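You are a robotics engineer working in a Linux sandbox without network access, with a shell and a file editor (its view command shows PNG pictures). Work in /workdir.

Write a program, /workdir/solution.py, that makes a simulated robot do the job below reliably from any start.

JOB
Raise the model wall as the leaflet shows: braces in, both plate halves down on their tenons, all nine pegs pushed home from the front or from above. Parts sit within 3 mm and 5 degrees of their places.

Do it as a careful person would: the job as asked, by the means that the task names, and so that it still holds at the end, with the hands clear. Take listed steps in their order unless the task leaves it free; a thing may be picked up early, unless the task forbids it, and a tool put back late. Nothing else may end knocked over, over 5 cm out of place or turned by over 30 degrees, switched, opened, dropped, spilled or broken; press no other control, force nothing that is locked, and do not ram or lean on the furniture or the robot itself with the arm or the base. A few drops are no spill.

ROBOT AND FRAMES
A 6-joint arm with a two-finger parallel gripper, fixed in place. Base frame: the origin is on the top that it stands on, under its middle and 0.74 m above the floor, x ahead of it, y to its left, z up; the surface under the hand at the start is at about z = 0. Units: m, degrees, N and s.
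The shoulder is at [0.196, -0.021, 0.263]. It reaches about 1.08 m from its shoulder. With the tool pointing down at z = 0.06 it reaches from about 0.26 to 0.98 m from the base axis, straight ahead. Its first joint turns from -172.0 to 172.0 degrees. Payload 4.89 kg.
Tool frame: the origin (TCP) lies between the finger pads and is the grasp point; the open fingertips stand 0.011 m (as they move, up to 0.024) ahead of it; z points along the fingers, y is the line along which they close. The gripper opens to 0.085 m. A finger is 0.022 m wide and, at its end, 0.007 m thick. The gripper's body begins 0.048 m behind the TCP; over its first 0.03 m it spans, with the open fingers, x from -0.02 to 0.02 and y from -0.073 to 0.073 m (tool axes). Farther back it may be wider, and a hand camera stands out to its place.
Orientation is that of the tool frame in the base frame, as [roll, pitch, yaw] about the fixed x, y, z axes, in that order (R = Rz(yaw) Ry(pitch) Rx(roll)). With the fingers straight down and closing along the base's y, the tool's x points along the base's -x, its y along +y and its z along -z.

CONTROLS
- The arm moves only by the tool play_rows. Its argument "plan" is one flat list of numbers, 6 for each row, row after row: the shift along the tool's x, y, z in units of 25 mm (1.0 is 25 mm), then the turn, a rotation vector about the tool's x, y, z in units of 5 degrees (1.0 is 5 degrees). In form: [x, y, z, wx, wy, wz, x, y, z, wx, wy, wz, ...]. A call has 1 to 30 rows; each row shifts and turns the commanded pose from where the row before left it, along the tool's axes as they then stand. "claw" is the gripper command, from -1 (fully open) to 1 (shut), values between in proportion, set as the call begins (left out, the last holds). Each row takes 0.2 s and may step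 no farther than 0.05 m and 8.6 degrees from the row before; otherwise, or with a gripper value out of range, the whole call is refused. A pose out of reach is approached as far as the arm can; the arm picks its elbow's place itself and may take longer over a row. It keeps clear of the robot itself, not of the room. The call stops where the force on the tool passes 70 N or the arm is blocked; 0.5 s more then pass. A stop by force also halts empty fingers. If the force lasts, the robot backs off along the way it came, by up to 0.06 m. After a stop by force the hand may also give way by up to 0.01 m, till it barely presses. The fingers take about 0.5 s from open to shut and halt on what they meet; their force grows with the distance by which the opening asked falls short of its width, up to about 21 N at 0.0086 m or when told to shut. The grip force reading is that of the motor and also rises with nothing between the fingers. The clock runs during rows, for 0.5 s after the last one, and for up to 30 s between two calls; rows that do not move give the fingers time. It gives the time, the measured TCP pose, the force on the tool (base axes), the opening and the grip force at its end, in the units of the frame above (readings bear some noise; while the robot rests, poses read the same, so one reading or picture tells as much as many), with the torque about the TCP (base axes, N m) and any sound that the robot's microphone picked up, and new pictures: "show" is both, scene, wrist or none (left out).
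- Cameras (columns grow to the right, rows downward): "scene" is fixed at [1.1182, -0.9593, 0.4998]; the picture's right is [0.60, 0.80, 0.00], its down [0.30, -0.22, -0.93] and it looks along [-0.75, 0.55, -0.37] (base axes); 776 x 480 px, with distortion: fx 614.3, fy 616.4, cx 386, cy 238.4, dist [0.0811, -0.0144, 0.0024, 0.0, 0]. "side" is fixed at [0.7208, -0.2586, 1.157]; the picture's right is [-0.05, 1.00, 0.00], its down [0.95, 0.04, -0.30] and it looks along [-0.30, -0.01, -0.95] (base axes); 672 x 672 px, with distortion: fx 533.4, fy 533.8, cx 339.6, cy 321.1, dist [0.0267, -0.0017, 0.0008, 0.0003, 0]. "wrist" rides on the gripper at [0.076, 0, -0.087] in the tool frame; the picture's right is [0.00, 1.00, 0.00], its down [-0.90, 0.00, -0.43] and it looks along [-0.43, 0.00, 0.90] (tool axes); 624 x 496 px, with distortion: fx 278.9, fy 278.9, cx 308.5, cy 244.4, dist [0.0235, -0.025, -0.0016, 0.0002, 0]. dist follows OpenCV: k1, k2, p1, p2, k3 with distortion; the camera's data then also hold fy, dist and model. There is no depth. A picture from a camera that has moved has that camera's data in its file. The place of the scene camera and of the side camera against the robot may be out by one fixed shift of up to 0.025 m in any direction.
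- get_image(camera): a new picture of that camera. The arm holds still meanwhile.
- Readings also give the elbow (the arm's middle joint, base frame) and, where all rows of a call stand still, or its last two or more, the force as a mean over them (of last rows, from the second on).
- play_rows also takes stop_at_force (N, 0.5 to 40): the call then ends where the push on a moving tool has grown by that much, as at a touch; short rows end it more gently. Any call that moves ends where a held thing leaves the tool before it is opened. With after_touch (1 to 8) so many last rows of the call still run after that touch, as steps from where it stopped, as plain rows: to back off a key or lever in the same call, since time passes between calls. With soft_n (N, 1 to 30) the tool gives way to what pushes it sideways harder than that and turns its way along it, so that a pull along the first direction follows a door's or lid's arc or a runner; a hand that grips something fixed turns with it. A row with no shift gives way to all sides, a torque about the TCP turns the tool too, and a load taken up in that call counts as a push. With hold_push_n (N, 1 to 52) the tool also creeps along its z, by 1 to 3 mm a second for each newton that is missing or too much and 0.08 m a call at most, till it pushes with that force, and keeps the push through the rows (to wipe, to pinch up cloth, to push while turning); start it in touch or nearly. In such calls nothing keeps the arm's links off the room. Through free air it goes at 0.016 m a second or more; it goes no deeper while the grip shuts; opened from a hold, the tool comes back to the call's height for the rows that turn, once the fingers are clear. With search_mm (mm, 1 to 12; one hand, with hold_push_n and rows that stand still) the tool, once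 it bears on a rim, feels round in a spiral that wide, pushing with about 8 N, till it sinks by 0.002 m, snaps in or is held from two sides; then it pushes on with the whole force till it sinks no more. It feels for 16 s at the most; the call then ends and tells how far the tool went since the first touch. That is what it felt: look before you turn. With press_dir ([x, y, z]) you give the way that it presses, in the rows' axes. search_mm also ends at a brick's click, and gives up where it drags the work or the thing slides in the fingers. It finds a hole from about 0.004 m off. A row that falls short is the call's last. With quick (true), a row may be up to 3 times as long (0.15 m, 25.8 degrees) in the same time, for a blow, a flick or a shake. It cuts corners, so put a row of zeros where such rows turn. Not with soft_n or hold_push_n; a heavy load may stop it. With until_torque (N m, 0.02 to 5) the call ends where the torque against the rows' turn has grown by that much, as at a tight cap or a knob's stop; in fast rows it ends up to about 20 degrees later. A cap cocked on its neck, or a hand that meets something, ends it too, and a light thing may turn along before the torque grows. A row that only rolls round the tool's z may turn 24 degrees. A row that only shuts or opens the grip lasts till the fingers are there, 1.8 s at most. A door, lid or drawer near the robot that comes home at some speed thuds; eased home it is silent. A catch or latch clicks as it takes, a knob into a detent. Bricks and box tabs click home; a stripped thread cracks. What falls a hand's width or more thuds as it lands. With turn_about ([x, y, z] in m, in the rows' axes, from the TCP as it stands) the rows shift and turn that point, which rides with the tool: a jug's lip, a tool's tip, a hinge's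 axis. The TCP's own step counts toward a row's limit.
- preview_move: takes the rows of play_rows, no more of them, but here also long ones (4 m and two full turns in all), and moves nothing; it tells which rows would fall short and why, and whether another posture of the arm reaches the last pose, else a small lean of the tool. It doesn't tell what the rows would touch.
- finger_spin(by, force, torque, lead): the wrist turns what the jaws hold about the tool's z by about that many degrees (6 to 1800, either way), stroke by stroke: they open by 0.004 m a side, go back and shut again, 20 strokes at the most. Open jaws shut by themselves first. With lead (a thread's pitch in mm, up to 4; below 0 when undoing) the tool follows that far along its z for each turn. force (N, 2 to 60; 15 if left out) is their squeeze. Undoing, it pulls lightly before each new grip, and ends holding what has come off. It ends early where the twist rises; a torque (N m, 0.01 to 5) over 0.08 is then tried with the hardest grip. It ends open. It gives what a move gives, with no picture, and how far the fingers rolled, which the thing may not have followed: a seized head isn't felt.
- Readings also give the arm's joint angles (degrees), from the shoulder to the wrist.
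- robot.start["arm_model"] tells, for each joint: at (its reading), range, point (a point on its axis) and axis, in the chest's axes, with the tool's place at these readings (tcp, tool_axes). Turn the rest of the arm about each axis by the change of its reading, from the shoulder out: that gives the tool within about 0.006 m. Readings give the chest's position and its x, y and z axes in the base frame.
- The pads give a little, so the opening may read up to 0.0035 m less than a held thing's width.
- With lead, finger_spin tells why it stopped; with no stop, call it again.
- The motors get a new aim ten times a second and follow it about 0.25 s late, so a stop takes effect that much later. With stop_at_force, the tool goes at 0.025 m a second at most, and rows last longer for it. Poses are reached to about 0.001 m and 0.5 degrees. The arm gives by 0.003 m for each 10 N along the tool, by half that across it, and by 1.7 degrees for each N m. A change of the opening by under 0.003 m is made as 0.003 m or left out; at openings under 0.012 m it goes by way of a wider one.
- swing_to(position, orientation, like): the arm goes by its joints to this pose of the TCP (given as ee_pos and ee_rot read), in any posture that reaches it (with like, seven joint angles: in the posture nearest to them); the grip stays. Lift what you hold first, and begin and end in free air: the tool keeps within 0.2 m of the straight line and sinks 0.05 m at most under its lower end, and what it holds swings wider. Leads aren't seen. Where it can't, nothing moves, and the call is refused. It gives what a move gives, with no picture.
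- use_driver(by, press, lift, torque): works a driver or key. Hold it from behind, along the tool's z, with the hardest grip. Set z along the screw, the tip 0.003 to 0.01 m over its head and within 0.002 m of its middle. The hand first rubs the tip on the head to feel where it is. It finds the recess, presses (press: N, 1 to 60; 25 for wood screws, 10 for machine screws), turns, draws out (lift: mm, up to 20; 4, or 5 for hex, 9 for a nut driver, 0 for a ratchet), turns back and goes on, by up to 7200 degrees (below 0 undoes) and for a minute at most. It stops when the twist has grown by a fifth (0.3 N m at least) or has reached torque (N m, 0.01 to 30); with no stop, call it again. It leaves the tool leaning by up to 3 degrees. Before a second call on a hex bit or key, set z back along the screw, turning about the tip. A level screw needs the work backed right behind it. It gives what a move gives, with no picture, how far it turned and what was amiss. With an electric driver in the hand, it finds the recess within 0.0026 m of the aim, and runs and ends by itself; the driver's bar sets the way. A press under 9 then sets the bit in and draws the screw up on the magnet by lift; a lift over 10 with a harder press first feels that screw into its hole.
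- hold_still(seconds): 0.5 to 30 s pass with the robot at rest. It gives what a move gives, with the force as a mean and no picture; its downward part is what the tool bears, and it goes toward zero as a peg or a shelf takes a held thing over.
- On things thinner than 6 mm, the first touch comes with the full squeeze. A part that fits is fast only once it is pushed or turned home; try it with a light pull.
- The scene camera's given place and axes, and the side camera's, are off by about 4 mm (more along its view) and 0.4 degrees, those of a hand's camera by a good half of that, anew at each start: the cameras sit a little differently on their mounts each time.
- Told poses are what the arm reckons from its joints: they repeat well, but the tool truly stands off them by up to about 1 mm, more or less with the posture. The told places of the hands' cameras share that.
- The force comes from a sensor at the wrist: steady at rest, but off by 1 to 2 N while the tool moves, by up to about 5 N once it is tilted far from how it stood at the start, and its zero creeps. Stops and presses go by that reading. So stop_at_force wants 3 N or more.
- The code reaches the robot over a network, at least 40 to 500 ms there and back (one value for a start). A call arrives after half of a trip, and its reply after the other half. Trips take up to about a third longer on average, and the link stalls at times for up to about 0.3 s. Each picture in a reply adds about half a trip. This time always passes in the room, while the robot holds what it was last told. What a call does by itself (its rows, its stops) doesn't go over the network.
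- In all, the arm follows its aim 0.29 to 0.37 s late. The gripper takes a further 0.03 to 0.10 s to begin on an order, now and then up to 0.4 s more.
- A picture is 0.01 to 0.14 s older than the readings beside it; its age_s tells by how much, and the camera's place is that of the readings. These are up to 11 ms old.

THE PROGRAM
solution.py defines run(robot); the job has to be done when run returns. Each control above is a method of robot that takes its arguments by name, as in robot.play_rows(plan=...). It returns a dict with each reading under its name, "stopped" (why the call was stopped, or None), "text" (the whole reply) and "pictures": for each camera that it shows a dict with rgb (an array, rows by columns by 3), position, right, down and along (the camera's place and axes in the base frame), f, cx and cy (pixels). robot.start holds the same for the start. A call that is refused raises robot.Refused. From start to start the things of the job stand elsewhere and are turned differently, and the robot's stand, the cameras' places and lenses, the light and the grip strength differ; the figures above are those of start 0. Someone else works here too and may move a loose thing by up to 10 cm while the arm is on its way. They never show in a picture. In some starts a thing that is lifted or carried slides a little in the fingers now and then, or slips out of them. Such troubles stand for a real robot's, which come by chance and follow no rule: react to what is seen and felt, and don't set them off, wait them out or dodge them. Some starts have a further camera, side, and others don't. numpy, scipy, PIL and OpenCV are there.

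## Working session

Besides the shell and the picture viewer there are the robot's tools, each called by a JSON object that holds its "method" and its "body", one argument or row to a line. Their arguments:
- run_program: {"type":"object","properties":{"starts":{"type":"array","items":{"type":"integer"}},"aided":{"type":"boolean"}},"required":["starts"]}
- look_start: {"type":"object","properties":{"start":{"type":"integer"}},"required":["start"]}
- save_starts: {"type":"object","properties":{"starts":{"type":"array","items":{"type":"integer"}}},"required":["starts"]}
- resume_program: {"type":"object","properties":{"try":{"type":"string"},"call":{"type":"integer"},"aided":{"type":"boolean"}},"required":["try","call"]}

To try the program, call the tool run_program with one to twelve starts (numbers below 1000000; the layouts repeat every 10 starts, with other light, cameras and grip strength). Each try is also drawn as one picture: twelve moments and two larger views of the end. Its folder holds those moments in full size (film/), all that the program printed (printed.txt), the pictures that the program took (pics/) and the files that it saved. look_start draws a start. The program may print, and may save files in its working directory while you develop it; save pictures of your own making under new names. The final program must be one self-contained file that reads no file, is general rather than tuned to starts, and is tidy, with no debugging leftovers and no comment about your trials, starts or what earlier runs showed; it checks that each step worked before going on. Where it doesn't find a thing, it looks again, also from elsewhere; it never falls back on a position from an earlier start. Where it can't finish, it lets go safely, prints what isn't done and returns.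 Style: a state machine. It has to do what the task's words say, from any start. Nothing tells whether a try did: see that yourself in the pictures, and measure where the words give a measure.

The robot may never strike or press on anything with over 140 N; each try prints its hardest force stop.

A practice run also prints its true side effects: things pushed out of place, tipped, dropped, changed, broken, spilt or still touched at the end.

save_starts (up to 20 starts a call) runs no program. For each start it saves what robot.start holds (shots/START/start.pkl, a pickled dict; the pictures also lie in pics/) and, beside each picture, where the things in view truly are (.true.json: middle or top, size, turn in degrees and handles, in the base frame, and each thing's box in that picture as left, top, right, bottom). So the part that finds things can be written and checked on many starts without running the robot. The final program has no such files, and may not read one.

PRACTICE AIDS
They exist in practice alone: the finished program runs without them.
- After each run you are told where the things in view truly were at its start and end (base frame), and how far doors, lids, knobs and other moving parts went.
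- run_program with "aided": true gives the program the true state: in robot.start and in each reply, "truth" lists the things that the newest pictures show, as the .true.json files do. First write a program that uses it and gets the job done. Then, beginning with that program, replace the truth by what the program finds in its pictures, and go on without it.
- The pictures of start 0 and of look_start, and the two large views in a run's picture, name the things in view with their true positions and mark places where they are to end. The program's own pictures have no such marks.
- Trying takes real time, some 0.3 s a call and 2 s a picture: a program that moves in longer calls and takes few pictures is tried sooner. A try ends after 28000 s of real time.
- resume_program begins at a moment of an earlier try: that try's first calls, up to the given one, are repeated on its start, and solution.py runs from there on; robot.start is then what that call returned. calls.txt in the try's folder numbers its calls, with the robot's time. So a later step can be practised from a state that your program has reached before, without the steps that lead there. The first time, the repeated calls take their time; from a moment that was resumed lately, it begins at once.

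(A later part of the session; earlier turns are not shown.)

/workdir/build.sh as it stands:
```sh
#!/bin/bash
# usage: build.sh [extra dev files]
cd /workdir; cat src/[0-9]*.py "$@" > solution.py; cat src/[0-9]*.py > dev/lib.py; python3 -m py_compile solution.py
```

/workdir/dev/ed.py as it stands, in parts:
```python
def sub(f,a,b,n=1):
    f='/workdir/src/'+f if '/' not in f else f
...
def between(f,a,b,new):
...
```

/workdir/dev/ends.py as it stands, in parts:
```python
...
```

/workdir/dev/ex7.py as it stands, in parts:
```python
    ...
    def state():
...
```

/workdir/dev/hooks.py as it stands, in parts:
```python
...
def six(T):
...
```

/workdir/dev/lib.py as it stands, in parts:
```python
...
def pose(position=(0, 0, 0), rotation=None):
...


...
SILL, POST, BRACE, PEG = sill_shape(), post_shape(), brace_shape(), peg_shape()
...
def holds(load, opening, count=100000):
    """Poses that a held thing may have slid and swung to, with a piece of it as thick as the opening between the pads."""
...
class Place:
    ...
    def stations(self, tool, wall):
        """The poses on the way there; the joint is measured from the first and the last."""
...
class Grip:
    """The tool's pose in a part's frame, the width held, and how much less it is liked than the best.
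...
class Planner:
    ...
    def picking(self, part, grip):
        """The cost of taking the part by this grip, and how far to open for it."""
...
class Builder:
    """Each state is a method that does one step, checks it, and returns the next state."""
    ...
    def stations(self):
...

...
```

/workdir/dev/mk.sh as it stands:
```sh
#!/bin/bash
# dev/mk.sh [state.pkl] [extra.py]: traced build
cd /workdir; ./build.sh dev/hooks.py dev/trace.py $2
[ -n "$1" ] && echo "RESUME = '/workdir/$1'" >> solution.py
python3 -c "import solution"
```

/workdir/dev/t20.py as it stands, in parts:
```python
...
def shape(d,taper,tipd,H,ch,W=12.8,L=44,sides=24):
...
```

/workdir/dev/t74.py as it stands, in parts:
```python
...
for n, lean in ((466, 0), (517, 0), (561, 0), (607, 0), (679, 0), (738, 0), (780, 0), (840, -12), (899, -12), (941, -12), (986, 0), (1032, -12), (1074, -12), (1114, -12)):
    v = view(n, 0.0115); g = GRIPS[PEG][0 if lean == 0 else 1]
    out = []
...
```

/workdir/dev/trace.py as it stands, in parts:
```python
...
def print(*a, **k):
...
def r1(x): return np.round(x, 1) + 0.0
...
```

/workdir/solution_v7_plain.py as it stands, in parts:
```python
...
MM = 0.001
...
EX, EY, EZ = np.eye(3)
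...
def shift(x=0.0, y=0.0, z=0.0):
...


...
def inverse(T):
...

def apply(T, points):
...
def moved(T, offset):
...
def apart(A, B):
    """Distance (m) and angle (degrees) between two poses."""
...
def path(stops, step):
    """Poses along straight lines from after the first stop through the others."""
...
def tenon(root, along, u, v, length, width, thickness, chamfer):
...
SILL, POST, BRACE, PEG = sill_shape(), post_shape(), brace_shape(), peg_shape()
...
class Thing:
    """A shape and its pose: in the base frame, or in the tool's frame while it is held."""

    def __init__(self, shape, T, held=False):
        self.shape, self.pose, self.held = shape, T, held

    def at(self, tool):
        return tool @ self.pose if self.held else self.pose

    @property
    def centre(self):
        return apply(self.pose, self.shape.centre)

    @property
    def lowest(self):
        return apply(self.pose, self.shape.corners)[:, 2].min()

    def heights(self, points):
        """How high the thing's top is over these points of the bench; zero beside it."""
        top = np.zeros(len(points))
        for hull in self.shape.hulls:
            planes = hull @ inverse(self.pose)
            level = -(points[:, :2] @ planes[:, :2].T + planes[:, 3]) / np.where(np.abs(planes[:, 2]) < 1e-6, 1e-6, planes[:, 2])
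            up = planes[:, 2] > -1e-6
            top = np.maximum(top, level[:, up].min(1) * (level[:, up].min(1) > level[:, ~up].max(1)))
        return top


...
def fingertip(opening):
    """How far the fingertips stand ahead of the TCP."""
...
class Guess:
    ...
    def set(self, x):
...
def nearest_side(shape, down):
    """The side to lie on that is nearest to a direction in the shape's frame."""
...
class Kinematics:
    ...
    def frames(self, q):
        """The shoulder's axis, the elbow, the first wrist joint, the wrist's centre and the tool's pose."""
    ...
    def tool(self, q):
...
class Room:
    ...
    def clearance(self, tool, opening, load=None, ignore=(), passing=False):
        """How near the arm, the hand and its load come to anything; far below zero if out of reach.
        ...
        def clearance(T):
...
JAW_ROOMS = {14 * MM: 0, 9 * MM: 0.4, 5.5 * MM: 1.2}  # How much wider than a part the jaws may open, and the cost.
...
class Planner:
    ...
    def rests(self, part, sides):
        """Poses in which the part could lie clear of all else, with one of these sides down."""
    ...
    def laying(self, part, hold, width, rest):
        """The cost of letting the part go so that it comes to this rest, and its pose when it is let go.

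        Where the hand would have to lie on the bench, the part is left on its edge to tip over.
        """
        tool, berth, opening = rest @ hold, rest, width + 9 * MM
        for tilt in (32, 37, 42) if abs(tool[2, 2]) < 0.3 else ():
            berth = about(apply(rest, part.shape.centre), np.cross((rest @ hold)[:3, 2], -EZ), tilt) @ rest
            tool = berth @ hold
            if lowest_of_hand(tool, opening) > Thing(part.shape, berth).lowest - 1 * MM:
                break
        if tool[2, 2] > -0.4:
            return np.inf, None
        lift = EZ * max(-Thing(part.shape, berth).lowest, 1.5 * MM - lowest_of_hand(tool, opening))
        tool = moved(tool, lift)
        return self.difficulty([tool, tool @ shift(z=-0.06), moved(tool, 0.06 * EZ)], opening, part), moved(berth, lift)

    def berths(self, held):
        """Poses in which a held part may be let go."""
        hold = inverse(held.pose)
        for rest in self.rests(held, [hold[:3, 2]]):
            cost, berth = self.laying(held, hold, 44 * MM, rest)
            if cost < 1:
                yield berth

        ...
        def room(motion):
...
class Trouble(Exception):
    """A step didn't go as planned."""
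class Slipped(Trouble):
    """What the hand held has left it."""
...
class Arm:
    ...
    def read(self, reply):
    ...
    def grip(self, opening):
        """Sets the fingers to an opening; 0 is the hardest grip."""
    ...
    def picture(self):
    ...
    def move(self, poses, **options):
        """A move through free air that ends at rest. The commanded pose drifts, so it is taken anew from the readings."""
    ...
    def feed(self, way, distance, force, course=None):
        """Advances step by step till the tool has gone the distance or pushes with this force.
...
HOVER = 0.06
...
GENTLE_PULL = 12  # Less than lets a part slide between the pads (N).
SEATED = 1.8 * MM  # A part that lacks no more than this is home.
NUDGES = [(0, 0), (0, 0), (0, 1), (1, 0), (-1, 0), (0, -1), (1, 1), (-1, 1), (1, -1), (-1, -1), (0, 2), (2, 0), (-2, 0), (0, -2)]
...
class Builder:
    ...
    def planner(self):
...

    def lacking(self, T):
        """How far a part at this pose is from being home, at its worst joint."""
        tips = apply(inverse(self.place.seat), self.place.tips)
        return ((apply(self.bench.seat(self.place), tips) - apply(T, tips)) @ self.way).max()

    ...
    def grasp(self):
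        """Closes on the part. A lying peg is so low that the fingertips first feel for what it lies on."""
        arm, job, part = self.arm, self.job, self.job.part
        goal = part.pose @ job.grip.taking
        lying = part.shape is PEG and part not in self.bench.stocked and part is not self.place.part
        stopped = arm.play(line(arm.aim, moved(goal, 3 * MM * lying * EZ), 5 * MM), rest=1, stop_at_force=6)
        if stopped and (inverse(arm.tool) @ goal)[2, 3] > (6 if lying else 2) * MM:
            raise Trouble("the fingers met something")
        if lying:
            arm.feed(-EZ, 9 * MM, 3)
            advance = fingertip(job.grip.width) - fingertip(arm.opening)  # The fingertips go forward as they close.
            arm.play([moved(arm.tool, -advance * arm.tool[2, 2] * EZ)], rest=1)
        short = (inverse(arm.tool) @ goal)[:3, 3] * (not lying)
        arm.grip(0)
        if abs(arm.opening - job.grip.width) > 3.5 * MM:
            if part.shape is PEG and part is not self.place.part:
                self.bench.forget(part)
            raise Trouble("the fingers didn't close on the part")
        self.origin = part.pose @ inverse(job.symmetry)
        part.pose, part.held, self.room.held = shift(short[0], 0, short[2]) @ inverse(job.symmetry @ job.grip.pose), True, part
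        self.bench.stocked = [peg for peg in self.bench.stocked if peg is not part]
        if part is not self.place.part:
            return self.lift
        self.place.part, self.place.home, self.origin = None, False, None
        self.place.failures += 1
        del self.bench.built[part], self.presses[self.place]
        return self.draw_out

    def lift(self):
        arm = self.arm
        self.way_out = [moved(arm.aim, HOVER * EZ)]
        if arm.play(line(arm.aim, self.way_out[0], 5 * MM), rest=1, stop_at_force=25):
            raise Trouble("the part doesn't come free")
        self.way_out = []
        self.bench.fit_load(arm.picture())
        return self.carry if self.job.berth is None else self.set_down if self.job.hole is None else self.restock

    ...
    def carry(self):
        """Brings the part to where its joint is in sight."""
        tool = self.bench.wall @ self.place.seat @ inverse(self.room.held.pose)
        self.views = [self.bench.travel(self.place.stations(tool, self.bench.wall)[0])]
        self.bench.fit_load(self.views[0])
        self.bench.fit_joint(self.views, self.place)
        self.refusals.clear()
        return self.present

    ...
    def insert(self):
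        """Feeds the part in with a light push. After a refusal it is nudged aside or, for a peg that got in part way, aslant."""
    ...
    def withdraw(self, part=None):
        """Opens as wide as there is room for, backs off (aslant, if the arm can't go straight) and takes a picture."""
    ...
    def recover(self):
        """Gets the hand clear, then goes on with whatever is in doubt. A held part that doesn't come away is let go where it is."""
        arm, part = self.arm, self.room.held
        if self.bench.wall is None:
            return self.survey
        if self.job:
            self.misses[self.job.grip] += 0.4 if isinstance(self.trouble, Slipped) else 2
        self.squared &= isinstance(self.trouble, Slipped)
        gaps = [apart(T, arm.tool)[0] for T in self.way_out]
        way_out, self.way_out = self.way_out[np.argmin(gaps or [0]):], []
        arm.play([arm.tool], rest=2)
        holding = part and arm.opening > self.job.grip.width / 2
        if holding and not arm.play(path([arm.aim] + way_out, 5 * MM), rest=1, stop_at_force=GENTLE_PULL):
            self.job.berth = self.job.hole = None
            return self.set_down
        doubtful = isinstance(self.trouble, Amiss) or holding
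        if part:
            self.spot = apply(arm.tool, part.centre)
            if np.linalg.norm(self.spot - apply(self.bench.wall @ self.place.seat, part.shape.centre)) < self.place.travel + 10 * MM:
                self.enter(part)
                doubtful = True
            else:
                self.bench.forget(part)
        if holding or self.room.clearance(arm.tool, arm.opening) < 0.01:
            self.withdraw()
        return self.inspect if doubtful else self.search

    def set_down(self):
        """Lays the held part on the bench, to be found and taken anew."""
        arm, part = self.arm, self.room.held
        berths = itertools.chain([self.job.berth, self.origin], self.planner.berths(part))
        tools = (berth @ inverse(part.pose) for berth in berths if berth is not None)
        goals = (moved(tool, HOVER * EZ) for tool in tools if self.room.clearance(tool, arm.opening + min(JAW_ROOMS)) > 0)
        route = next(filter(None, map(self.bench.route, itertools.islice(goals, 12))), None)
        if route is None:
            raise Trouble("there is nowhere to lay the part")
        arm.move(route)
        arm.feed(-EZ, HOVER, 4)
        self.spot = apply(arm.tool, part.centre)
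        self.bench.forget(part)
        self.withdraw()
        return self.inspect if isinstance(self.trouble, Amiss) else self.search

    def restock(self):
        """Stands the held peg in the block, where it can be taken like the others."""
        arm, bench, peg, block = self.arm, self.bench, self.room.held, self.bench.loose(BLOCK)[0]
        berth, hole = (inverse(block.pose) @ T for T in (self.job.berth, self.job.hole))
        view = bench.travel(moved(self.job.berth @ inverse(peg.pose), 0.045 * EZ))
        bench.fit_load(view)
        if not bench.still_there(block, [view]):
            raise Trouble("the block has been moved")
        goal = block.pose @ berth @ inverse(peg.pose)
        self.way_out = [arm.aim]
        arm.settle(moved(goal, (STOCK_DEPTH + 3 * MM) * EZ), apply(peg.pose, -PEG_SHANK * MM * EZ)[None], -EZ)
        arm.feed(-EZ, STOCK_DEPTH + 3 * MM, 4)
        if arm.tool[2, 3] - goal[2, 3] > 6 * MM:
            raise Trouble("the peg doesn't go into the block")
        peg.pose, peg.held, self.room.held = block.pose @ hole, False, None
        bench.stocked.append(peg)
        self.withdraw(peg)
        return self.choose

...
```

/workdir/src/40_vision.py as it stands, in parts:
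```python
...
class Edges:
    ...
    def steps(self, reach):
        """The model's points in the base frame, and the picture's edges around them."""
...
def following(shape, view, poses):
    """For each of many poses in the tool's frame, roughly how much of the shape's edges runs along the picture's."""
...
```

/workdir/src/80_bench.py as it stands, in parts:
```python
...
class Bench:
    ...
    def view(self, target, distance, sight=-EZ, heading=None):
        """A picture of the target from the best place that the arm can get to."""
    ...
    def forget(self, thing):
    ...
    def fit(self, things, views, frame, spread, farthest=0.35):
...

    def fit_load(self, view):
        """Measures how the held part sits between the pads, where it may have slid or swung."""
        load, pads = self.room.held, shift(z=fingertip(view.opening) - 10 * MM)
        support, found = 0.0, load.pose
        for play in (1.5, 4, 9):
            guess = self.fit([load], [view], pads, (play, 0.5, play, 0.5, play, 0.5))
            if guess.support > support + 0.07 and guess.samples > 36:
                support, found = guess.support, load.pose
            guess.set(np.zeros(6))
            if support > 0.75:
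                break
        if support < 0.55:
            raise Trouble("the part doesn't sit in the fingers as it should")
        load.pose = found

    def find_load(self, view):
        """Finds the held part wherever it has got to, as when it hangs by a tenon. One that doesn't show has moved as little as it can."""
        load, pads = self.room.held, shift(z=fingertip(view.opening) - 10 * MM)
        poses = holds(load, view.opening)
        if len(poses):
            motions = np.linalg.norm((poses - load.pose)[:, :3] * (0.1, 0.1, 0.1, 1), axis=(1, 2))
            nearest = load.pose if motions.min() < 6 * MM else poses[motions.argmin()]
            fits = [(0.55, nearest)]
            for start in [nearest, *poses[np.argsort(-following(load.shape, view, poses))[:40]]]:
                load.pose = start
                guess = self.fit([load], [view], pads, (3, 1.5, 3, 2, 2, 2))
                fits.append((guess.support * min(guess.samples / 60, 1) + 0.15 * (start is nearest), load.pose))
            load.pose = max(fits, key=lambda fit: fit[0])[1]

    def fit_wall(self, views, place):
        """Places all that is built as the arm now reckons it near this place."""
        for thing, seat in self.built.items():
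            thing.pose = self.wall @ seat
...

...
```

```bash
cd /workdir/dev; sed -i 's/GRIPS\[PEG\]\[0 if lean == 0 else 1\]/GRIPS[PEG][1 if lean == 0 else 2]/' t74.py; export OMP_NUM_THREADS=1 OPENBLAS_NUM_THREADS=1; python3 t74.py
```

```text
calibrated 0.86252088484322 [ 2.183 -1.426 -6.278 -0.268  0.114  0.181]
466 0.60/ 0.7 0.61/ 1.5 0.61/ 1.6 | 0.43/26.7 0.41/26.5 0.42/26.5 | 0.31/23.9 0.32/ 9.5 0.44/ 8.1 | 0.35/11.5 0.36/13.0 0.37/16.3
517 0.62/ 0.9 0.62/ 0.6 0.62/ 0.7 | 0.49/27.0 0.40/27.2 0.49/24.8 | 0.26/25.4 0.28/13.0 0.24/10.1 | 0.36/12.1 0.37/12.2 0.36/14.5
561 0.53/ 1.9 0.49/ 0.9 0.51/ 0.7 | 0.43/25.7 0.45/26.1 0.44/25.9 | 0.37/25.3 0.34/18.5 0.35/22.7 | 0.31/11.1 0.46/ 9.4 0.42/16.2
607 0.90/ 1.5 0.91/ 1.8 0.91/ 1.9 | 0.43/22.8 0.61/14.3 0.62/14.4 | 0.43/16.8 0.59/13.6 0.64/14.7 | 0.92/ 1.2 0.92/ 1.2 0.91/ 1.8
679 0.50/ 1.5 0.50/ 1.0 0.50/ 1.0 | 0.47/26.7 0.47/27.2 0.47/27.1 | 0.32/22.6 0.32/17.0 0.33/21.9 | 0.28/13.7 0.38/17.3 0.39/20.8
738 0.76/ 0.5 0.76/ 0.4 0.76/ 0.4 | 0.34/23.8 0.49/14.2 0.45/14.4 | 0.24/19.5 0.25/17.4 0.55/29.6 | 0.79/ 0.9 0.77/ 0.4 0.77/ 0.4
780 0.53/ 0.5 0.50/ 4.5 0.53/ 4.4 | 0.47/25.6 0.47/25.7 0.47/25.4 | 0.25/25.4 0.24/ 9.7 0.25/18.3 | 0.32/12.5 0.35/11.1 0.36/11.7
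840 0.42/ 4.4 0.52/11.7 0.50/10.6 | 0.45/23.8 0.48/23.5 0.46/22.5 | 0.45/22.3 0.48/21.5 0.45/17.7 | 0.37/14.7 0.37/14.6 0.46/22.6
899 0.76/ 1.3 0.76/ 1.5 0.77/ 1.5 | 0.52/19.8 0.57/18.6 0.57/17.8 | 0.42/20.1 0.49/11.5 0.48/10.5 | 0.36/ 8.1 0.30/ 9.2 0.35/14.1
941 0.47/ 1.3 0.44/12.0 0.44/11.7 | 0.43/22.1 0.38/13.5 0.42/16.3 | 0.33/25.3 0.38/27.7 0.37/29.4 | 0.31/13.2 0.31/14.8 0.43/22.1
986 0.47/ 1.5 0.51/ 7.5 0.46/ 7.7 | 0.47/26.6 0.48/26.9 0.48/27.2 | 0.18/19.5 0.33/10.8 0.30/20.5 | 0.31/13.1 0.26/13.4 0.45/15.1
1032 0.73/ 1.4 0.73/ 1.4 0.73/ 1.4 | 0.48/20.7 0.47/22.9 0.53/18.1 | 0.49/18.7 0.59/11.8 0.58/11.7 | 0.34/ 8.4 0.71/ 1.2 0.53/12.4
1074 0.57/ 2.6 0.59/ 2.5 0.52/11.6 | 0.40/23.5 0.49/18.1 0.50/14.5 | 0.38/22.9 0.33/18.7 0.39/15.9 | 0.34/15.5 0.37/15.4 0.42/14.7
1114 0.51/ 3.6 0.53/13.7 0.54/19.5 | 0.51/24.0 0.37/39.8 0.40/43.5 | 0.39/19.6 0.40/11.6 0.37/12.0 | 0.37/13.8 0.43/16.0 0.49/26.1
```

```bash
cd /workdir; cat runs/041_start*/trace.txt | grep -E '^    width' | sort | uniq -c | sort -k3 -n | awk '{printf "%s:%s ", $3, $1}'; echo
python3 - <<'E'
import sys; sys.path.insert(0,'dev')
from ed import *
# ---- measuring the load
between('80_bench.py','    def fit_load(','    def find_load(','''    def fit_load(self, view):
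        """Measures how the held part sits between the pads, where it may have slid or swung."""
        load, pads = self.room.held, shift(z=fingertip(view.opening) - 10 * MM)
        support, found = 0.0, load.pose
        # A peg is dark, and hardly shows against a shadow.
        for play, least in ((1.5, 0.4 if load.shape is PEG else 0.55), (4, 0.55), (9, 0.55)):
            guess = self.fit([load], [view], pads, (play, 0.5, play, 0.5, play, 0.5))
            if guess.support > max(support + 0.07, least) and guess.samples > 36:
                support, found = guess.support, load.pose
            guess.set(np.zeros(6))
            if support > 0.75:
                break
        if not support:
            raise Trouble("the part doesn't sit in the fingers as it should")
        load.pose = found

''')
between('80_bench.py','    def find_load(','    def fit_wall','''    def find_load(self, view):
        """Finds a part that the fingers have caught anew, as by a tenon. One that doesn't show has moved as little as it can."""
        load, pads = self.room.held, shift(z=fingertip(view.opening) - 10 * MM)
        poses = holds(load, view.opening)
        fits = [(0.55, min(poses, key=lambda T: np.dot(apart(T, load.pose), (1, 0.002)), default=load.pose))]
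        for start in poses[np.argsort(-following(load.shape, view, poses))[:40]]:
            load.pose = start
            guess = self.fit([load], [view], pads, (3, 1.5, 3, 2, 2, 2))
            fits.append((guess.support * min(guess.samples / 60, 1), load.pose))
        load.pose = max(fits, key=lambda fit: fit[0])[1]

''')
f='90_builder.py'
sub(f,'''    def lacking(self, T):''','''    @property
    def gripping(self):
        """Whether the fingers stand as far apart as the part is wide where it was to be held."""
        return abs(self.arm.opening - self.job.grip.width) < 3.5 * MM

    def check_load(self, view=None):
        if not self.gripping:
            raise Slipped("the part has slipped")
        if view:
            self.bench.fit_load(view)

    def lacking(self, T):''')
sub(f,'if abs(arm.opening - job.grip.width) > 3.5 * MM:','if not self.gripping:')
sub(f,'''        self.bench.fit_load(arm.picture())
        return self.carry if self.job.berth''','''        self.check_load(None if self.room.held.shape is PEG else arm.picture())  # Here a peg stands in the hand's own shadow.
        return self.carry if self.job.berth''')
s=open('src/'+f).read()
s=s.replace('''        self.bench.fit_load(arm.picture())
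        if arm.play(path''','''        self.check_load(arm.picture())
        if arm.play(path''').replace('self.bench.fit_load(self.views[','self.check_load(self.views[').replace('        bench.fit_load(view)\n        if not bench.still','        self.check_load(view)\n        if not bench.still')
open('src/'+f,'w').write(s)
sub(f,'''        holding = part and arm.opening > self.job.grip.width / 2
''','''        holding = part and arm.opening > SHUT
        if holding and not self.gripping:
            self.bench.find_load(arm.picture())
''')
sub(f,'''SEATED = 1.8 * MM''','''SHUT = 1.5 * MM  # Fingers that stop any farther apart have something between them.
SEATED = 1.8 * MM''')
between(f,'    def set_down(self):','        self.spot = apply(arm.tool, part.centre)\n        self.bench.forget(part)\n        self.withdraw()','''    def set_down(self):
        """Lays the held part on the bench, to be found and taken anew; with no way to a free patch, on what is under it.

        The hand sinks for as long as it has room and the part gives way, so that one that hangs by its end comes to lie.
        """
        arm, part = self.arm, self.room.held
        opening = arm.opening + min(JAW_ROOMS)
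        berths = itertools.chain([self.job.berth, self.origin], self.planner.berths(part))
        tools = (berth @ inverse(part.pose) for berth in berths if berth is not None)
        goals = (moved(tool, HOVER * EZ) for tool in tools if self.room.clearance(tool, opening) > 0)
        route, depth = next(filter(None, map(self.bench.route, itertools.islice(goals, 12))), None), 0.0
        if route:
            arm.move(route)
            depth = HOVER
        while self.room.clearance(moved(arm.aim, -(depth + 5 * MM) * EZ), opening) > 6 * MM:
            depth += 5 * MM
        arm.feed(-EZ, depth, 4)
''')
# ---- laying
f='65_plan.py'
sub(f,'if abs(tool[2, 2]) < 0.3 else ():','if -0.4 < tool[2, 2] < 0.3 else ():')
sub(f,'''        for rest in self.rests(held, [hold[:3, 2]]):
''','''        crosswise = held.shape.half < held.shape.half.max()
        sides = [nearest_side(held.shape, (hold[:3, 2] + lean * hold[:3, 0]) * crosswise) for lean in (0.3, -0.3)]
        for rest in self.rests(held, np.unique(sides, axis=0)):
''')
E
./build.sh; cp solution_v7_plain.py solution.py; diff -r src_v7 src | grep -c '^[<>]'; grep -n "fit_load\|check_load" src/*.py; grep -h "grip_width\|opening" runs/041_start228/trace.txt | head -3
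```

```text
12.8:18 12.9:36 18.0:2 21.1:13 21.2:8 21.3:3 21.7:2 22.4:1 43.9:16 44.0:10 44.1:6 
111
src/80_bench.py:238:    def fit_load(self, view):
src/90_builder.py:63:    def check_load(self, view=None):
src/90_builder.py:67:            self.bench.fit_load(view)
src/90_builder.py:204:        self.check_load(None if self.room.held.shape is PEG else arm.picture())  # Here a peg stands in the hand's own shadow.
src/90_builder.py:213:        self.check_load(arm.picture())
src/90_builder.py:223:        self.check_load(self.views[0])
src/90_builder.py:235:        self.check_load(self.views[-1])
src/90_builder.py:258:            self.bench.fit_load(arm.picture())
src/90_builder.py:271:        self.check_load(self.views[-1])
src/90_builder.py:427:        self.check_load(view)
```

```bash
cd /workdir; cat > dev/tenon.py <<'E'

# ---- dev: takes posts by their top tenon while the program believes in its planned grip; ends once the posts stand
TENON = dict(count=0, planned=None)
_tstep2 = Builder.step
def _nstep(self, state):
    name = state.__name__
    if name == 'choose' and all(p.home for p in self.steps[0]):
        return self.finish
    if name == 'approach' and self.place.shape is POST and TENON['count'] < 3 and self.job.berth is None and not self.place.part and not TENON.get('skip'):
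        g = self.job.grip
        new = Grip((0, 0, 157), g.pose[:3, 2], g.pose[:3, 0], 4, 12.1 if g.width > 0.043 else 30.1, 0)
        cost, opening = self.planner.picking(self.job.part, new)
        if cost < np.inf:
            TENON['planned'], self.job.grip, self.job.opening = g, new, opening
    elif name == 'release':
        TENON['skip'] = False
    if name == 'carry' and TENON['planned']:
        def carry():
            load, g = self.room.held, TENON['planned']
            TENON['planned'] = None; TENON['count'] += 1; TENON['skip'] = True
            tool = self.bench.wall @ self.place.seat @ inverse(load.pose)
            route = self.bench.route(moved(self.place.stations(tool, self.bench.wall)[0], 0.03 * EZ))
            if route: self.arm.move(route[:int(len(route) * (0.9, 0.5, 0.7)[TENON['count'] - 1])])
            print('## TENON, true hold', r1(six(load.pose)), 'opening %.1f' % (self.arm.opening / MM))
            self.job.grip, load.pose = g, inverse(self.job.symmetry @ g.pose)
            raise Slipped('caught by the tenon on purpose')
        return _tstep2(self, carry)
    if name == 'set_down': print('## set_down with hold', r1(six(self.room.held.pose)))
    return _tstep2(self, state)
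Builder.step = _nstep
E
dev/mk.sh "" dev/tenon.py
```

```text
(no output)
```

{"method": "run_program", "body": {
  "starts": [300,301,304,305],
  "aided": true
}}

```text
start 300: the program ran to its end; ended at 414 s after 208 calls; force stops 0; side effects: none; picture: runs/044_start300/film.png
truly, at the start (base frame, m): model post middle [0.494, -0.444, 0.02], turned 77.0 degrees; model post middle [0.378, -0.414, 0.02], turned 82.0 degrees; model post middle [0.486, -0.189, 0.02], turned 109.0 degrees; knee brace middle [0.399, -0.215, 0.009], turned 92.0 degrees; knee brace middle [0.379, -0.029, 0.009], turned 77.0 degrees; knee brace middle [0.466, -0.003, 0.009], turned 70.0 degrees; knee brace middle [0.457, 0.142, 0.009], turned 98.0 degrees; lower plate half middle [0.303, -0.624, 0.024], turned -176.0 degrees; upper plate half middle [0.31, -0.766, 0.024], turned 165.0 degrees; headed peg middle [0.282, 0.13, 0.037], turned 94.0 degrees; headed peg middle [0.242, 0.127, 0.037], turned 94.0 degrees; headed peg middle [0.202, 0.125, 0.037], turned 94.0 degrees; headed peg middle [0.28, 0.17, 0.037], turned 94.0 degrees; headed peg middle [0.24, 0.167, 0.037], turned 94.0 degrees; headed peg middle [0.2, 0.165, 0.037], turned 94.0 degrees; headed peg middle [0.277, 0.21, 0.037], turned 94.0 degrees
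truly, at the end (base frame, m): model post middle [0.27, -0.475, 0.114], turned -90.0 degrees; model post middle [0.27, -0.26, 0.114], turned 90.0 degrees; model post middle [0.27, -0.025, 0.114], turned -90.0 degrees; knee brace middle [0.399, -0.215, 0.009], turned 92.0 degrees; knee brace middle [0.379, -0.029, 0.009], turned 77.0 degrees; knee brace middle [0.466, -0.003, 0.009], turned 70.0 degrees; knee brace middle [0.457, 0.142, 0.009], turned 98.0 degrees; lower plate half middle [0.303, -0.624, 0.024], turned -176.0 degrees; upper plate half middle [0.31, -0.766, 0.024], turned 165.0 degrees; headed peg middle [0.282, 0.13, 0.037], turned 94.0 degrees; headed peg middle [0.242, 0.127, 0.037], turned 94.0 degrees; headed peg middle [0.202, 0.125, 0.037], turned 94.0 degrees; headed peg middle [0.28, 0.17, 0.037], turned 94.0 degrees; headed peg middle [0.24, 0.167, 0.037], turned 94.0 degrees; headed peg middle [0.2, 0.165, 0.037], turned 94.0 degrees; headed peg middle [0.277, 0.21, 0.037], turned 94.0 degrees
## TENON, true hold [ 136.2    0.2   99.2 -155.7   -0.3   90. ] opening 12.2
Setback in carry: caught by the tenon on purpose
##   [the right post] call 30, 9 s and 300 mm into the state, tool [253 -13 328]
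## set_down with hold [ 136.4    0.   100.1 -155.7   -1.2   89.5]
## TENON, true hold [ 136.9    0.4   98.7 -155.8   -0.4   90.2] opening 12.2
Setback in carry: caught by the tenon on purpose
##   [the right post] call 136, 6 s and 164 mm into the state, tool [ 227 -102  225]
## set_down with hold [ 134.9    0.3  100.6 -156.3   -1.2   88.6]
Not done: brace 1, brace 2, brace 3, brace 4, the lower plate half, the upper plate half, peg 1, peg 2, peg 3, peg 4, peg 5, peg 6, peg 7, peg 8, peg 9
## []
## 208 calls, 608 s real, 70 s cpu, 414 s robot

start 301: the program ran to its end; ended at 418 s after 217 calls; force stops 0; side effects: none; picture: runs/044_start301/film.png
truly, at the start (base frame, m): model post middle [0.527, -0.424, 0.02], turned 91.0 degrees; model post middle [0.439, -0.399, 0.02], turned 83.0 degrees; model post middle [0.544, -0.187, 0.02], turned 86.0 degrees; knee brace middle [0.422, -0.207, 0.009], turned 101.0 degrees; knee brace middle [0.433, -0.062, 0.009], turned 116.0 degrees; knee brace middle [0.539, 0.041, 0.009], turned 80.0 degrees; knee brace middle [0.428, 0.138, 0.009], turned 97.0 degrees; lower plate half middle [0.323, -0.602, 0.024], turned 171.0 degrees; upper plate half middle [0.394, -0.71, 0.024], turned 178.0 degrees; headed peg middle [0.31, 0.12, 0.037], turned 65.0 degrees; headed peg middle [0.274, 0.137, 0.037], turned 65.0 degrees; headed peg middle [0.237, 0.154, 0.037], turned 65.0 degrees; headed peg middle [0.327, 0.156, 0.037], turned 65.0 degrees; headed peg middle [0.29, 0.173, 0.037], turned 65.0 degrees; headed peg middle [0.254, 0.19, 0.037], turned 65.0 degrees; headed peg middle [0.344, 0.192, 0.037], turned 65.0 degrees
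truly, at the end (base frame, m): model post middle [0.32, -0.025, 0.114], turned -90.0 degrees; model post middle [0.32, -0.26, 0.114], turned 90.0 degrees; model post middle [0.32, -0.475, 0.114], turned -90.0 degrees; knee brace middle [0.422, -0.207, 0.009], turned 101.0 degrees; knee brace middle [0.433, -0.062, 0.009], turned 116.0 degrees; knee brace middle [0.539, 0.041, 0.009], turned 80.0 degrees; knee brace middle [0.428, 0.138, 0.009], turned 97.0 degrees; lower plate half middle [0.323, -0.602, 0.024], turned 171.0 degrees; upper plate half middle [0.394, -0.71, 0.024], turned 178.0 degrees; headed peg middle [0.31, 0.12, 0.037], turned 65.0 degrees; headed peg middle [0.274, 0.137, 0.037], turned 65.0 degrees; headed peg middle [0.237, 0.154, 0.037], turned 65.0 degrees; headed peg middle [0.327, 0.156, 0.037], turned 65.0 degrees; headed peg middle [0.29, 0.173, 0.037], turned 65.0 degrees; headed peg middle [0.254, 0.19, 0.037], turned 65.0 degrees; headed peg middle [0.344, 0.192, 0.037], turned 65.0 degrees
## TENON, true hold [ 110.3    0.4  132.4   -0.1 -135.1    0. ] opening 11.9
Setback in carry: caught by the tenon on purpose
##   [the right post] call 30, 6 s and 401 mm into the state, tool [178  -1 342]
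## set_down with hold [ 108.6    0.3  134.1    0.1 -136.     0. ]
## TENON, true hold [  93.2    0.3  146.8 -170.7   -0.7   56.5] opening 11.9
Setback in carry: caught by the tenon on purpose
##   [the left post] call 145, 4 s and 284 mm into the state, tool [ -66 -158  219]
## set_down with hold [  93.2    0.4  147.1 -170.8   -0.5   56.6]
Not done: brace 1, brace 2, brace 3, brace 4, the lower plate half, the upper plate half, peg 1, peg 2, peg 3, peg 4, peg 5, peg 6, peg 7, peg 8, peg 9
## []
## 217 calls, 579 s real, 75 s cpu, 418 s robot

start 304: the program ran to its end; ended at 560 s after 287 calls; force stops 0; side effects: none; picture: runs/044_start304/film.png
truly, at the start (base frame, m): model post middle [0.678, 0.052, 0.02], turned 139.0 degrees; model post middle [0.598, 0.002, 0.02], turned 138.0 degrees; model post middle [0.527, 0.225, 0.02], turned 155.0 degrees; knee brace middle [0.458, 0.126, 0.009], turned 133.0 degrees; knee brace middle [0.332, 0.29, 0.009], turned 152.0 degrees; knee brace middle [0.362, 0.365, 0.009], turned 129.0 degrees; knee brace middle [0.218, 0.462, 0.009], turned 98.0 degrees; lower plate half middle [0.687, -0.157, 0.024], turned 43.0 degrees; upper plate half middle [0.736, -0.27, 0.024], turned -150.0 degrees; headed peg middle [0.156, 0.322, 0.037], turned 107.0 degrees; headed peg middle [0.118, 0.31, 0.037], turned 107.0 degrees; headed peg middle [0.08, 0.298, 0.037], turned 107.0 degrees; headed peg middle [0.144, 0.36, 0.037], turned 107.0 degrees; headed peg middle [0.106, 0.348, 0.037], turned 107.0 degrees; headed peg middle [0.068, 0.336, 0.037], turned 107.0 degrees; headed peg middle [0.132, 0.399, 0.037], turned 107.0 degrees
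truly, at the end (base frame, m): model post middle [0.41, 0.042, 0.114], turned -45.0 degrees; model post middle [0.562, -0.11, 0.114], turned -45.0 degrees; model post middle [0.244, 0.208, 0.114], turned 135.0 degrees; knee brace middle [0.458, 0.126, 0.009], turned 133.0 degrees; knee brace middle [0.332, 0.29, 0.009], turned 152.0 degrees; knee brace middle [0.362, 0.365, 0.009], turned 129.0 degrees; knee brace middle [0.218, 0.462, 0.009], turned 98.0 degrees; lower plate half middle [0.687, -0.157, 0.024], turned 43.0 degrees; upper plate half middle [0.736, -0.27, 0.024], turned -150.0 degrees; headed peg middle [0.156, 0.322, 0.037], turned 107.0 degrees; headed peg middle [0.118, 0.31, 0.037], turned 107.0 degrees; headed peg middle [0.08, 0.298, 0.037], turned 107.0 degrees; headed peg middle [0.144, 0.36, 0.037], turned 107.0 degrees; headed peg middle [0.106, 0.348, 0.037], turned 107.0 degrees; headed peg middle [0.068, 0.336, 0.037], turned 107.0 degrees; headed peg middle [0.132, 0.399, 0.037], turned 107.0 degrees
## TENON, true hold [110.9   0.2 132.2 166.2  -0.3 -69.1] opening 11.9
Setback in carry: caught by the tenon on purpose
##   [the left post] call 30, 6 s and 270 mm into the state, tool [-195  -26  278]
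## set_down with hold [110.8   0.3 132.2 166.2  -0.3 -69.1]
Setback in lift: the part slipped out of the fingers
##   [the right post] call 106, 3 s and 60 mm into the state, tool [ 143 -176   95]
## TENON, true hold [ 111.6    0.5  132.4    0.1 -134.6    0. ] opening 11.9
Setback in carry: caught by the tenon on purpose
##   [the right post] call 122, 4 s and 156 mm into the state, tool [110 -88 220]
## set_down with hold [ 107.6    0.3  136.3    0.6 -136.7   -0.3]
Setback in carry: the part slipped out of the fingers
##   [the right post] call 170, 2 s and 78 mm into the state, tool [ 124 -189  102]
## TENON, true hold [  94.     0.2  146.     0.4 -143.2   -0.2] opening 11.9
Setback in carry: caught by the tenon on purpose
##   [the middle post] call 217, 7 s and 549 mm into the state, tool [-12   1 581]
## set_down with hold [  94.     0.6  146.1    0.1 -143.2    0.1]
Not done: brace 1, brace 2, brace 3, brace 4, the lower plate half, the upper plate half, peg 1, peg 2, peg 3, peg 4, peg 5, peg 6, peg 7, peg 8, peg 9
## []
## 287 calls, 772 s real, 93 s cpu, 560 s robot

start 305: the program ran to its end; ended at 535 s after 284 calls; force stops 0; side effects: none; picture: runs/044_start305/film.png
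truly, at the start (base frame, m): model post middle [0.609, 0.162, 0.02], turned 134.0 degrees; model post middle [0.546, 0.054, 0.02], turned 121.0 degrees; model post middle [0.456, 0.326, 0.02], turned 132.0 degrees; knee brace middle [0.437, 0.221, 0.009], turned -54.0 degrees; knee brace middle [0.323, 0.322, 0.009], turned 127.0 degrees; knee brace middle [0.313, 0.477, 0.009], turned 145.0 degrees; knee brace middle [0.143, 0.457, 0.009], turned 150.0 degrees; lower plate half middle [0.606, -0.138, 0.024], turned -134.0 degrees; upper plate half middle [0.699, -0.221, 0.024], turned 52.0 degrees; headed peg middle [0.083, 0.339, 0.037], turned 146.0 degrees; headed peg middle [0.06, 0.306, 0.037], turned 146.0 degrees; headed peg middle [0.038, 0.272, 0.037], turned 146.0 degrees; headed peg middle [0.05, 0.361, 0.037], turned 146.0 degrees; headed peg middle [0.027, 0.328, 0.037], turned 146.0 degrees; headed peg middle [0.005, 0.295, 0.037], turned 146.0 degrees; headed peg middle [0.016, 0.384, 0.037], turned 146.0 degrees
truly, at the end (base frame, m): model post middle [0.491, -0.039, 0.114], turned -45.0 degrees; model post middle [0.339, 0.113, 0.114], turned -45.0 degrees; model post middle [0.174, 0.279, 0.114], turned -45.0 degrees; knee brace middle [0.437, 0.221, 0.009], turned -54.0 degrees; knee brace middle [0.323, 0.322, 0.009], turned 127.0 degrees; knee brace middle [0.313, 0.477, 0.009], turned 145.0 degrees; knee brace middle [0.143, 0.457, 0.009], turned 150.0 degrees; lower plate half middle [0.606, -0.138, 0.024], turned -134.0 degrees; upper plate half middle [0.699, -0.221, 0.024], turned 52.0 degrees; headed peg middle [0.083, 0.339, 0.037], turned 146.0 degrees; headed peg middle [0.06, 0.306, 0.037], turned 146.0 degrees; headed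 peg middle [0.038, 0.272, 0.037], turned 146.0 degrees; headed peg middle [0.05, 0.361, 0.037], turned 146.0 degrees; headed peg middle [0.027, 0.328, 0.037], turned 146.0 degrees; headed peg middle [0.005, 0.295, 0.037], turned 146.0 degrees; headed peg middle [0.016, 0.384, 0.037], turned 146.0 degrees
## TENON, true hold [ 108.1    0.1  135.2 -166.9    0.    67.3] opening 12.1
Setback in carry: caught by the tenon on purpose
##   [the left post] call 32, 6 s and 235 mm into the state, tool [-193  -21  276]
## set_down with hold [106.4   0.7 137.1 167.2  -0.7 -66. ]
Setback in approach: the part has been moved
##   [the left post] call 74, 18 s and 138 mm into the state, tool [-133 -119   75]
## TENON, true hold [ 124.7    0.4  116.6 -161.    -0.5   80.4] opening 12.1
Setback in carry: caught by the tenon on purpose
##   [the middle post] call 120, 0 s and 0 mm into the state, tool [-130 -147   97]
## set_down with hold [124.8   0.6 116.5 160.9   0.  -80.5]
## TENON, true hold [  94.1    0.4  146.8    0.1 -143.2    0. ] opening 12.1
Setback in carry: caught by the tenon on purpose
##   [the middle post] call 208, 7 s and 509 mm into the state, tool [-48  -1 574]
## set_down with hold [  91.1   -0.2  149.2    0.2 -144.5   -0.3]
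Not done: brace 1, brace 2, brace 3, brace 4, the lower plate half, the upper plate half, peg 1, peg 2, peg 3, peg 4, peg 5, peg 6, peg 7, peg 8, peg 9
## []
## 284 calls, 770 s real, 110 s cpu, 535 s robot
```

```bash
cd /workdir; cp -r src src_v8
grep -h -A3 "^set_down" runs/044_start30*/trace.txt | grep feed | cut -c1-150; dev/mk.sh ""
```

```text
    feed 65.0 | 58.7:1,1,1 58.9:0,2,6
    feed 65.0 | 59.3:-1,0,2 60.2:-1,1,7
    feed 60.0 | 59.3:-1,0,5
    feed 65.0 | 60.3:1,1,4
    feed 60.0 | 60.0:0,0,1
    feed 65.0 | 59.8:0,1,6
    feed 65.0 | 52.2:1,0,2 61.0:0,0,7
    feed 65.0 | 49.4:1,0,2 60.1:2,0,4
    feed 65.0 | 61.4:0,-1,2 61.5:1,1,10
    feed 60.0 | 56.7:1,0,1 60.5:0,0,2
```

{"method": "run_program", "body": {
  "starts": [307,308],
  "aided": false
}}

```text
start 307: the program ran to its end; ended at 1395 s after 842 calls; force stops 0; side effects: none; picture: runs/045_start307/film.png
truly, at the start (base frame, m): model post middle [0.523, -0.41, 0.02], turned 91.0 degrees; model post middle [0.442, -0.391, 0.02], turned 98.0 degrees; model post middle [0.542, -0.195, 0.02], turned 86.0 degrees; knee brace middle [0.43, -0.219, 0.009], turned 137.0 degrees; knee brace middle [0.457, -0.075, 0.009], turned 79.0 degrees; knee brace middle [0.533, 0.003, 0.009], turned 84.0 degrees; knee brace middle [0.462, 0.172, 0.009], turned 120.0 degrees; lower plate half middle [0.353, -0.587, 0.024], turned -6.0 degrees; upper plate half middle [0.406, -0.74, 0.024], turned 178.0 degrees; headed peg middle [0.297, 0.126, 0.037], turned 95.0 degrees; headed peg middle [0.257, 0.122, 0.037], turned 95.0 degrees; headed peg middle [0.217, 0.119, 0.037], turned 95.0 degrees; headed peg middle [0.293, 0.166, 0.037], turned 95.0 degrees; headed peg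 middle [0.253, 0.162, 0.037], turned 95.0 degrees; headed peg middle [0.214, 0.159, 0.037], turned 95.0 degrees; headed peg middle [0.29, 0.205, 0.037], turned 95.0 degrees
truly, at the end (base frame, m): model post middle [0.32, -0.26, 0.114], turned 90.0 degrees; model post middle [0.32, -0.025, 0.114], turned 89.0 degrees; model post middle [0.32, -0.475, 0.114], turned -90.0 degrees; knee brace middle [0.32, -0.072, 0.161], turned -90.0 degrees; knee brace middle [0.32, -0.213, 0.161], turned -90.0 degrees; knee brace middle [0.32, -0.428, 0.161], turned -90.0 degrees; knee brace middle [0.32, -0.307, 0.161], turned -90.0 degrees; lower plate half middle [0.319, -0.359, 0.212], turned 90.0 degrees; upper plate half middle [0.32, -0.152, 0.212], turned 90.0 degrees; headed peg middle [0.33, -0.395, 0.198], turned -90.0 degrees; headed peg middle [0.329, -0.18, 0.198], turned -90.0 degrees; headed peg middle [0.33, -0.025, 0.198], turned -90.0 degrees; headed peg middle [0.32, -0.226, 0.223], turned 42.0 degrees; headed peg middle [0.329, -0.341, 0.198], turned -90.0 degrees; headed peg middle [0.33, -0.106, 0.198], turned 96.0 degrees; headed peg middle [0.32, -0.294, 0.223], turned -89.0 degrees
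Setback in approach: the part has been moved
##   [brace 4] call 234, 10 s and 79 mm into the state, tool [  41 -102   88]
The wall is raised and pegged.
## []
## 842 calls, 2137 s real, 102 s cpu, 1395 s robot

start 308: the program ran to its end; ended at 1482 s after 762 calls; force stops 0; side effects: none; picture: runs/045_start308/film.png
truly, at the start (base frame, m): model post middle [0.66, 0.082, 0.02], turned 123.0 degrees; model post middle [0.598, 0.007, 0.02], turned 129.0 degrees; model post middle [0.505, 0.237, 0.02], turned 150.0 degrees; knee brace middle [0.436, 0.148, 0.009], turned 129.0 degrees; knee brace middle [0.318, 0.259, 0.009], turned 131.0 degrees; knee brace middle [0.352, 0.377, 0.009], turned 151.0 degrees; knee brace middle [0.188, 0.444, 0.009], turned 132.0 degrees; lower plate half middle [0.712, -0.098, 0.024], turned -132.0 degrees; upper plate half middle [0.777, -0.229, 0.024], turned -150.0 degrees; headed peg middle [0.166, 0.34, 0.037], turned 127.0 degrees; headed peg middle [0.134, 0.317, 0.037], turned 127.0 degrees; headed peg middle [0.102, 0.293, 0.037], turned 127.0 degrees; headed peg middle [0.142, 0.372, 0.037], turned 127.0 degrees; headed peg middle [0.11, 0.349, 0.037], turned 127.0 degrees; headed peg middle [0.078, 0.325, 0.037], turned 127.0 degrees; headed peg middle [0.118, 0.405, 0.037], turned 127.0 degrees
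truly, at the end (base frame, m): model post middle [0.244, 0.208, 0.114], turned 135.0 degrees; model post middle [0.562, -0.11, 0.114], turned -45.0 degrees; model post middle [0.41, 0.042, 0.114], turned 135.0 degrees; knee brace middle [0.443, 0.009, 0.161], turned -45.0 degrees; knee brace middle [0.277, 0.175, 0.161], turned -46.0 degrees; knee brace middle [0.529, -0.077, 0.161], turned -45.0 degrees; knee brace middle [0.376, 0.075, 0.161], turned -44.0 degrees; lower plate half middle [0.479, -0.028, 0.212], turned 135.0 degrees; upper plate half middle [0.333, 0.118, 0.212], turned 135.0 degrees; headed peg middle [0.416, 0.048, 0.198], turned -45.0 degrees; headed peg middle [0.307, 0.157, 0.198], turned -28.0 degrees; headed peg middle [0.25, 0.214, 0.198], turned -44.0 degrees; headed peg middle [0.569, -0.103, 0.198], turned -45.0 degrees; headed peg middle [0.473, -0.008, 0.198], turned -10.0 degrees; headed peg middle [0.359, 0.105, 0.198], turned -45.0 degrees; headed peg middle [0.433, 0.018, 0.223], turned 165.0 degrees
Setback in approach: the part has been moved
##   [the upper plate half] call 274, 10 s and 632 mm into the state, tool [-446  -48  100]
The wall is raised and pegged.
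## []
## 762 calls, 2234 s real, 105 s cpu, 1482 s robot
```

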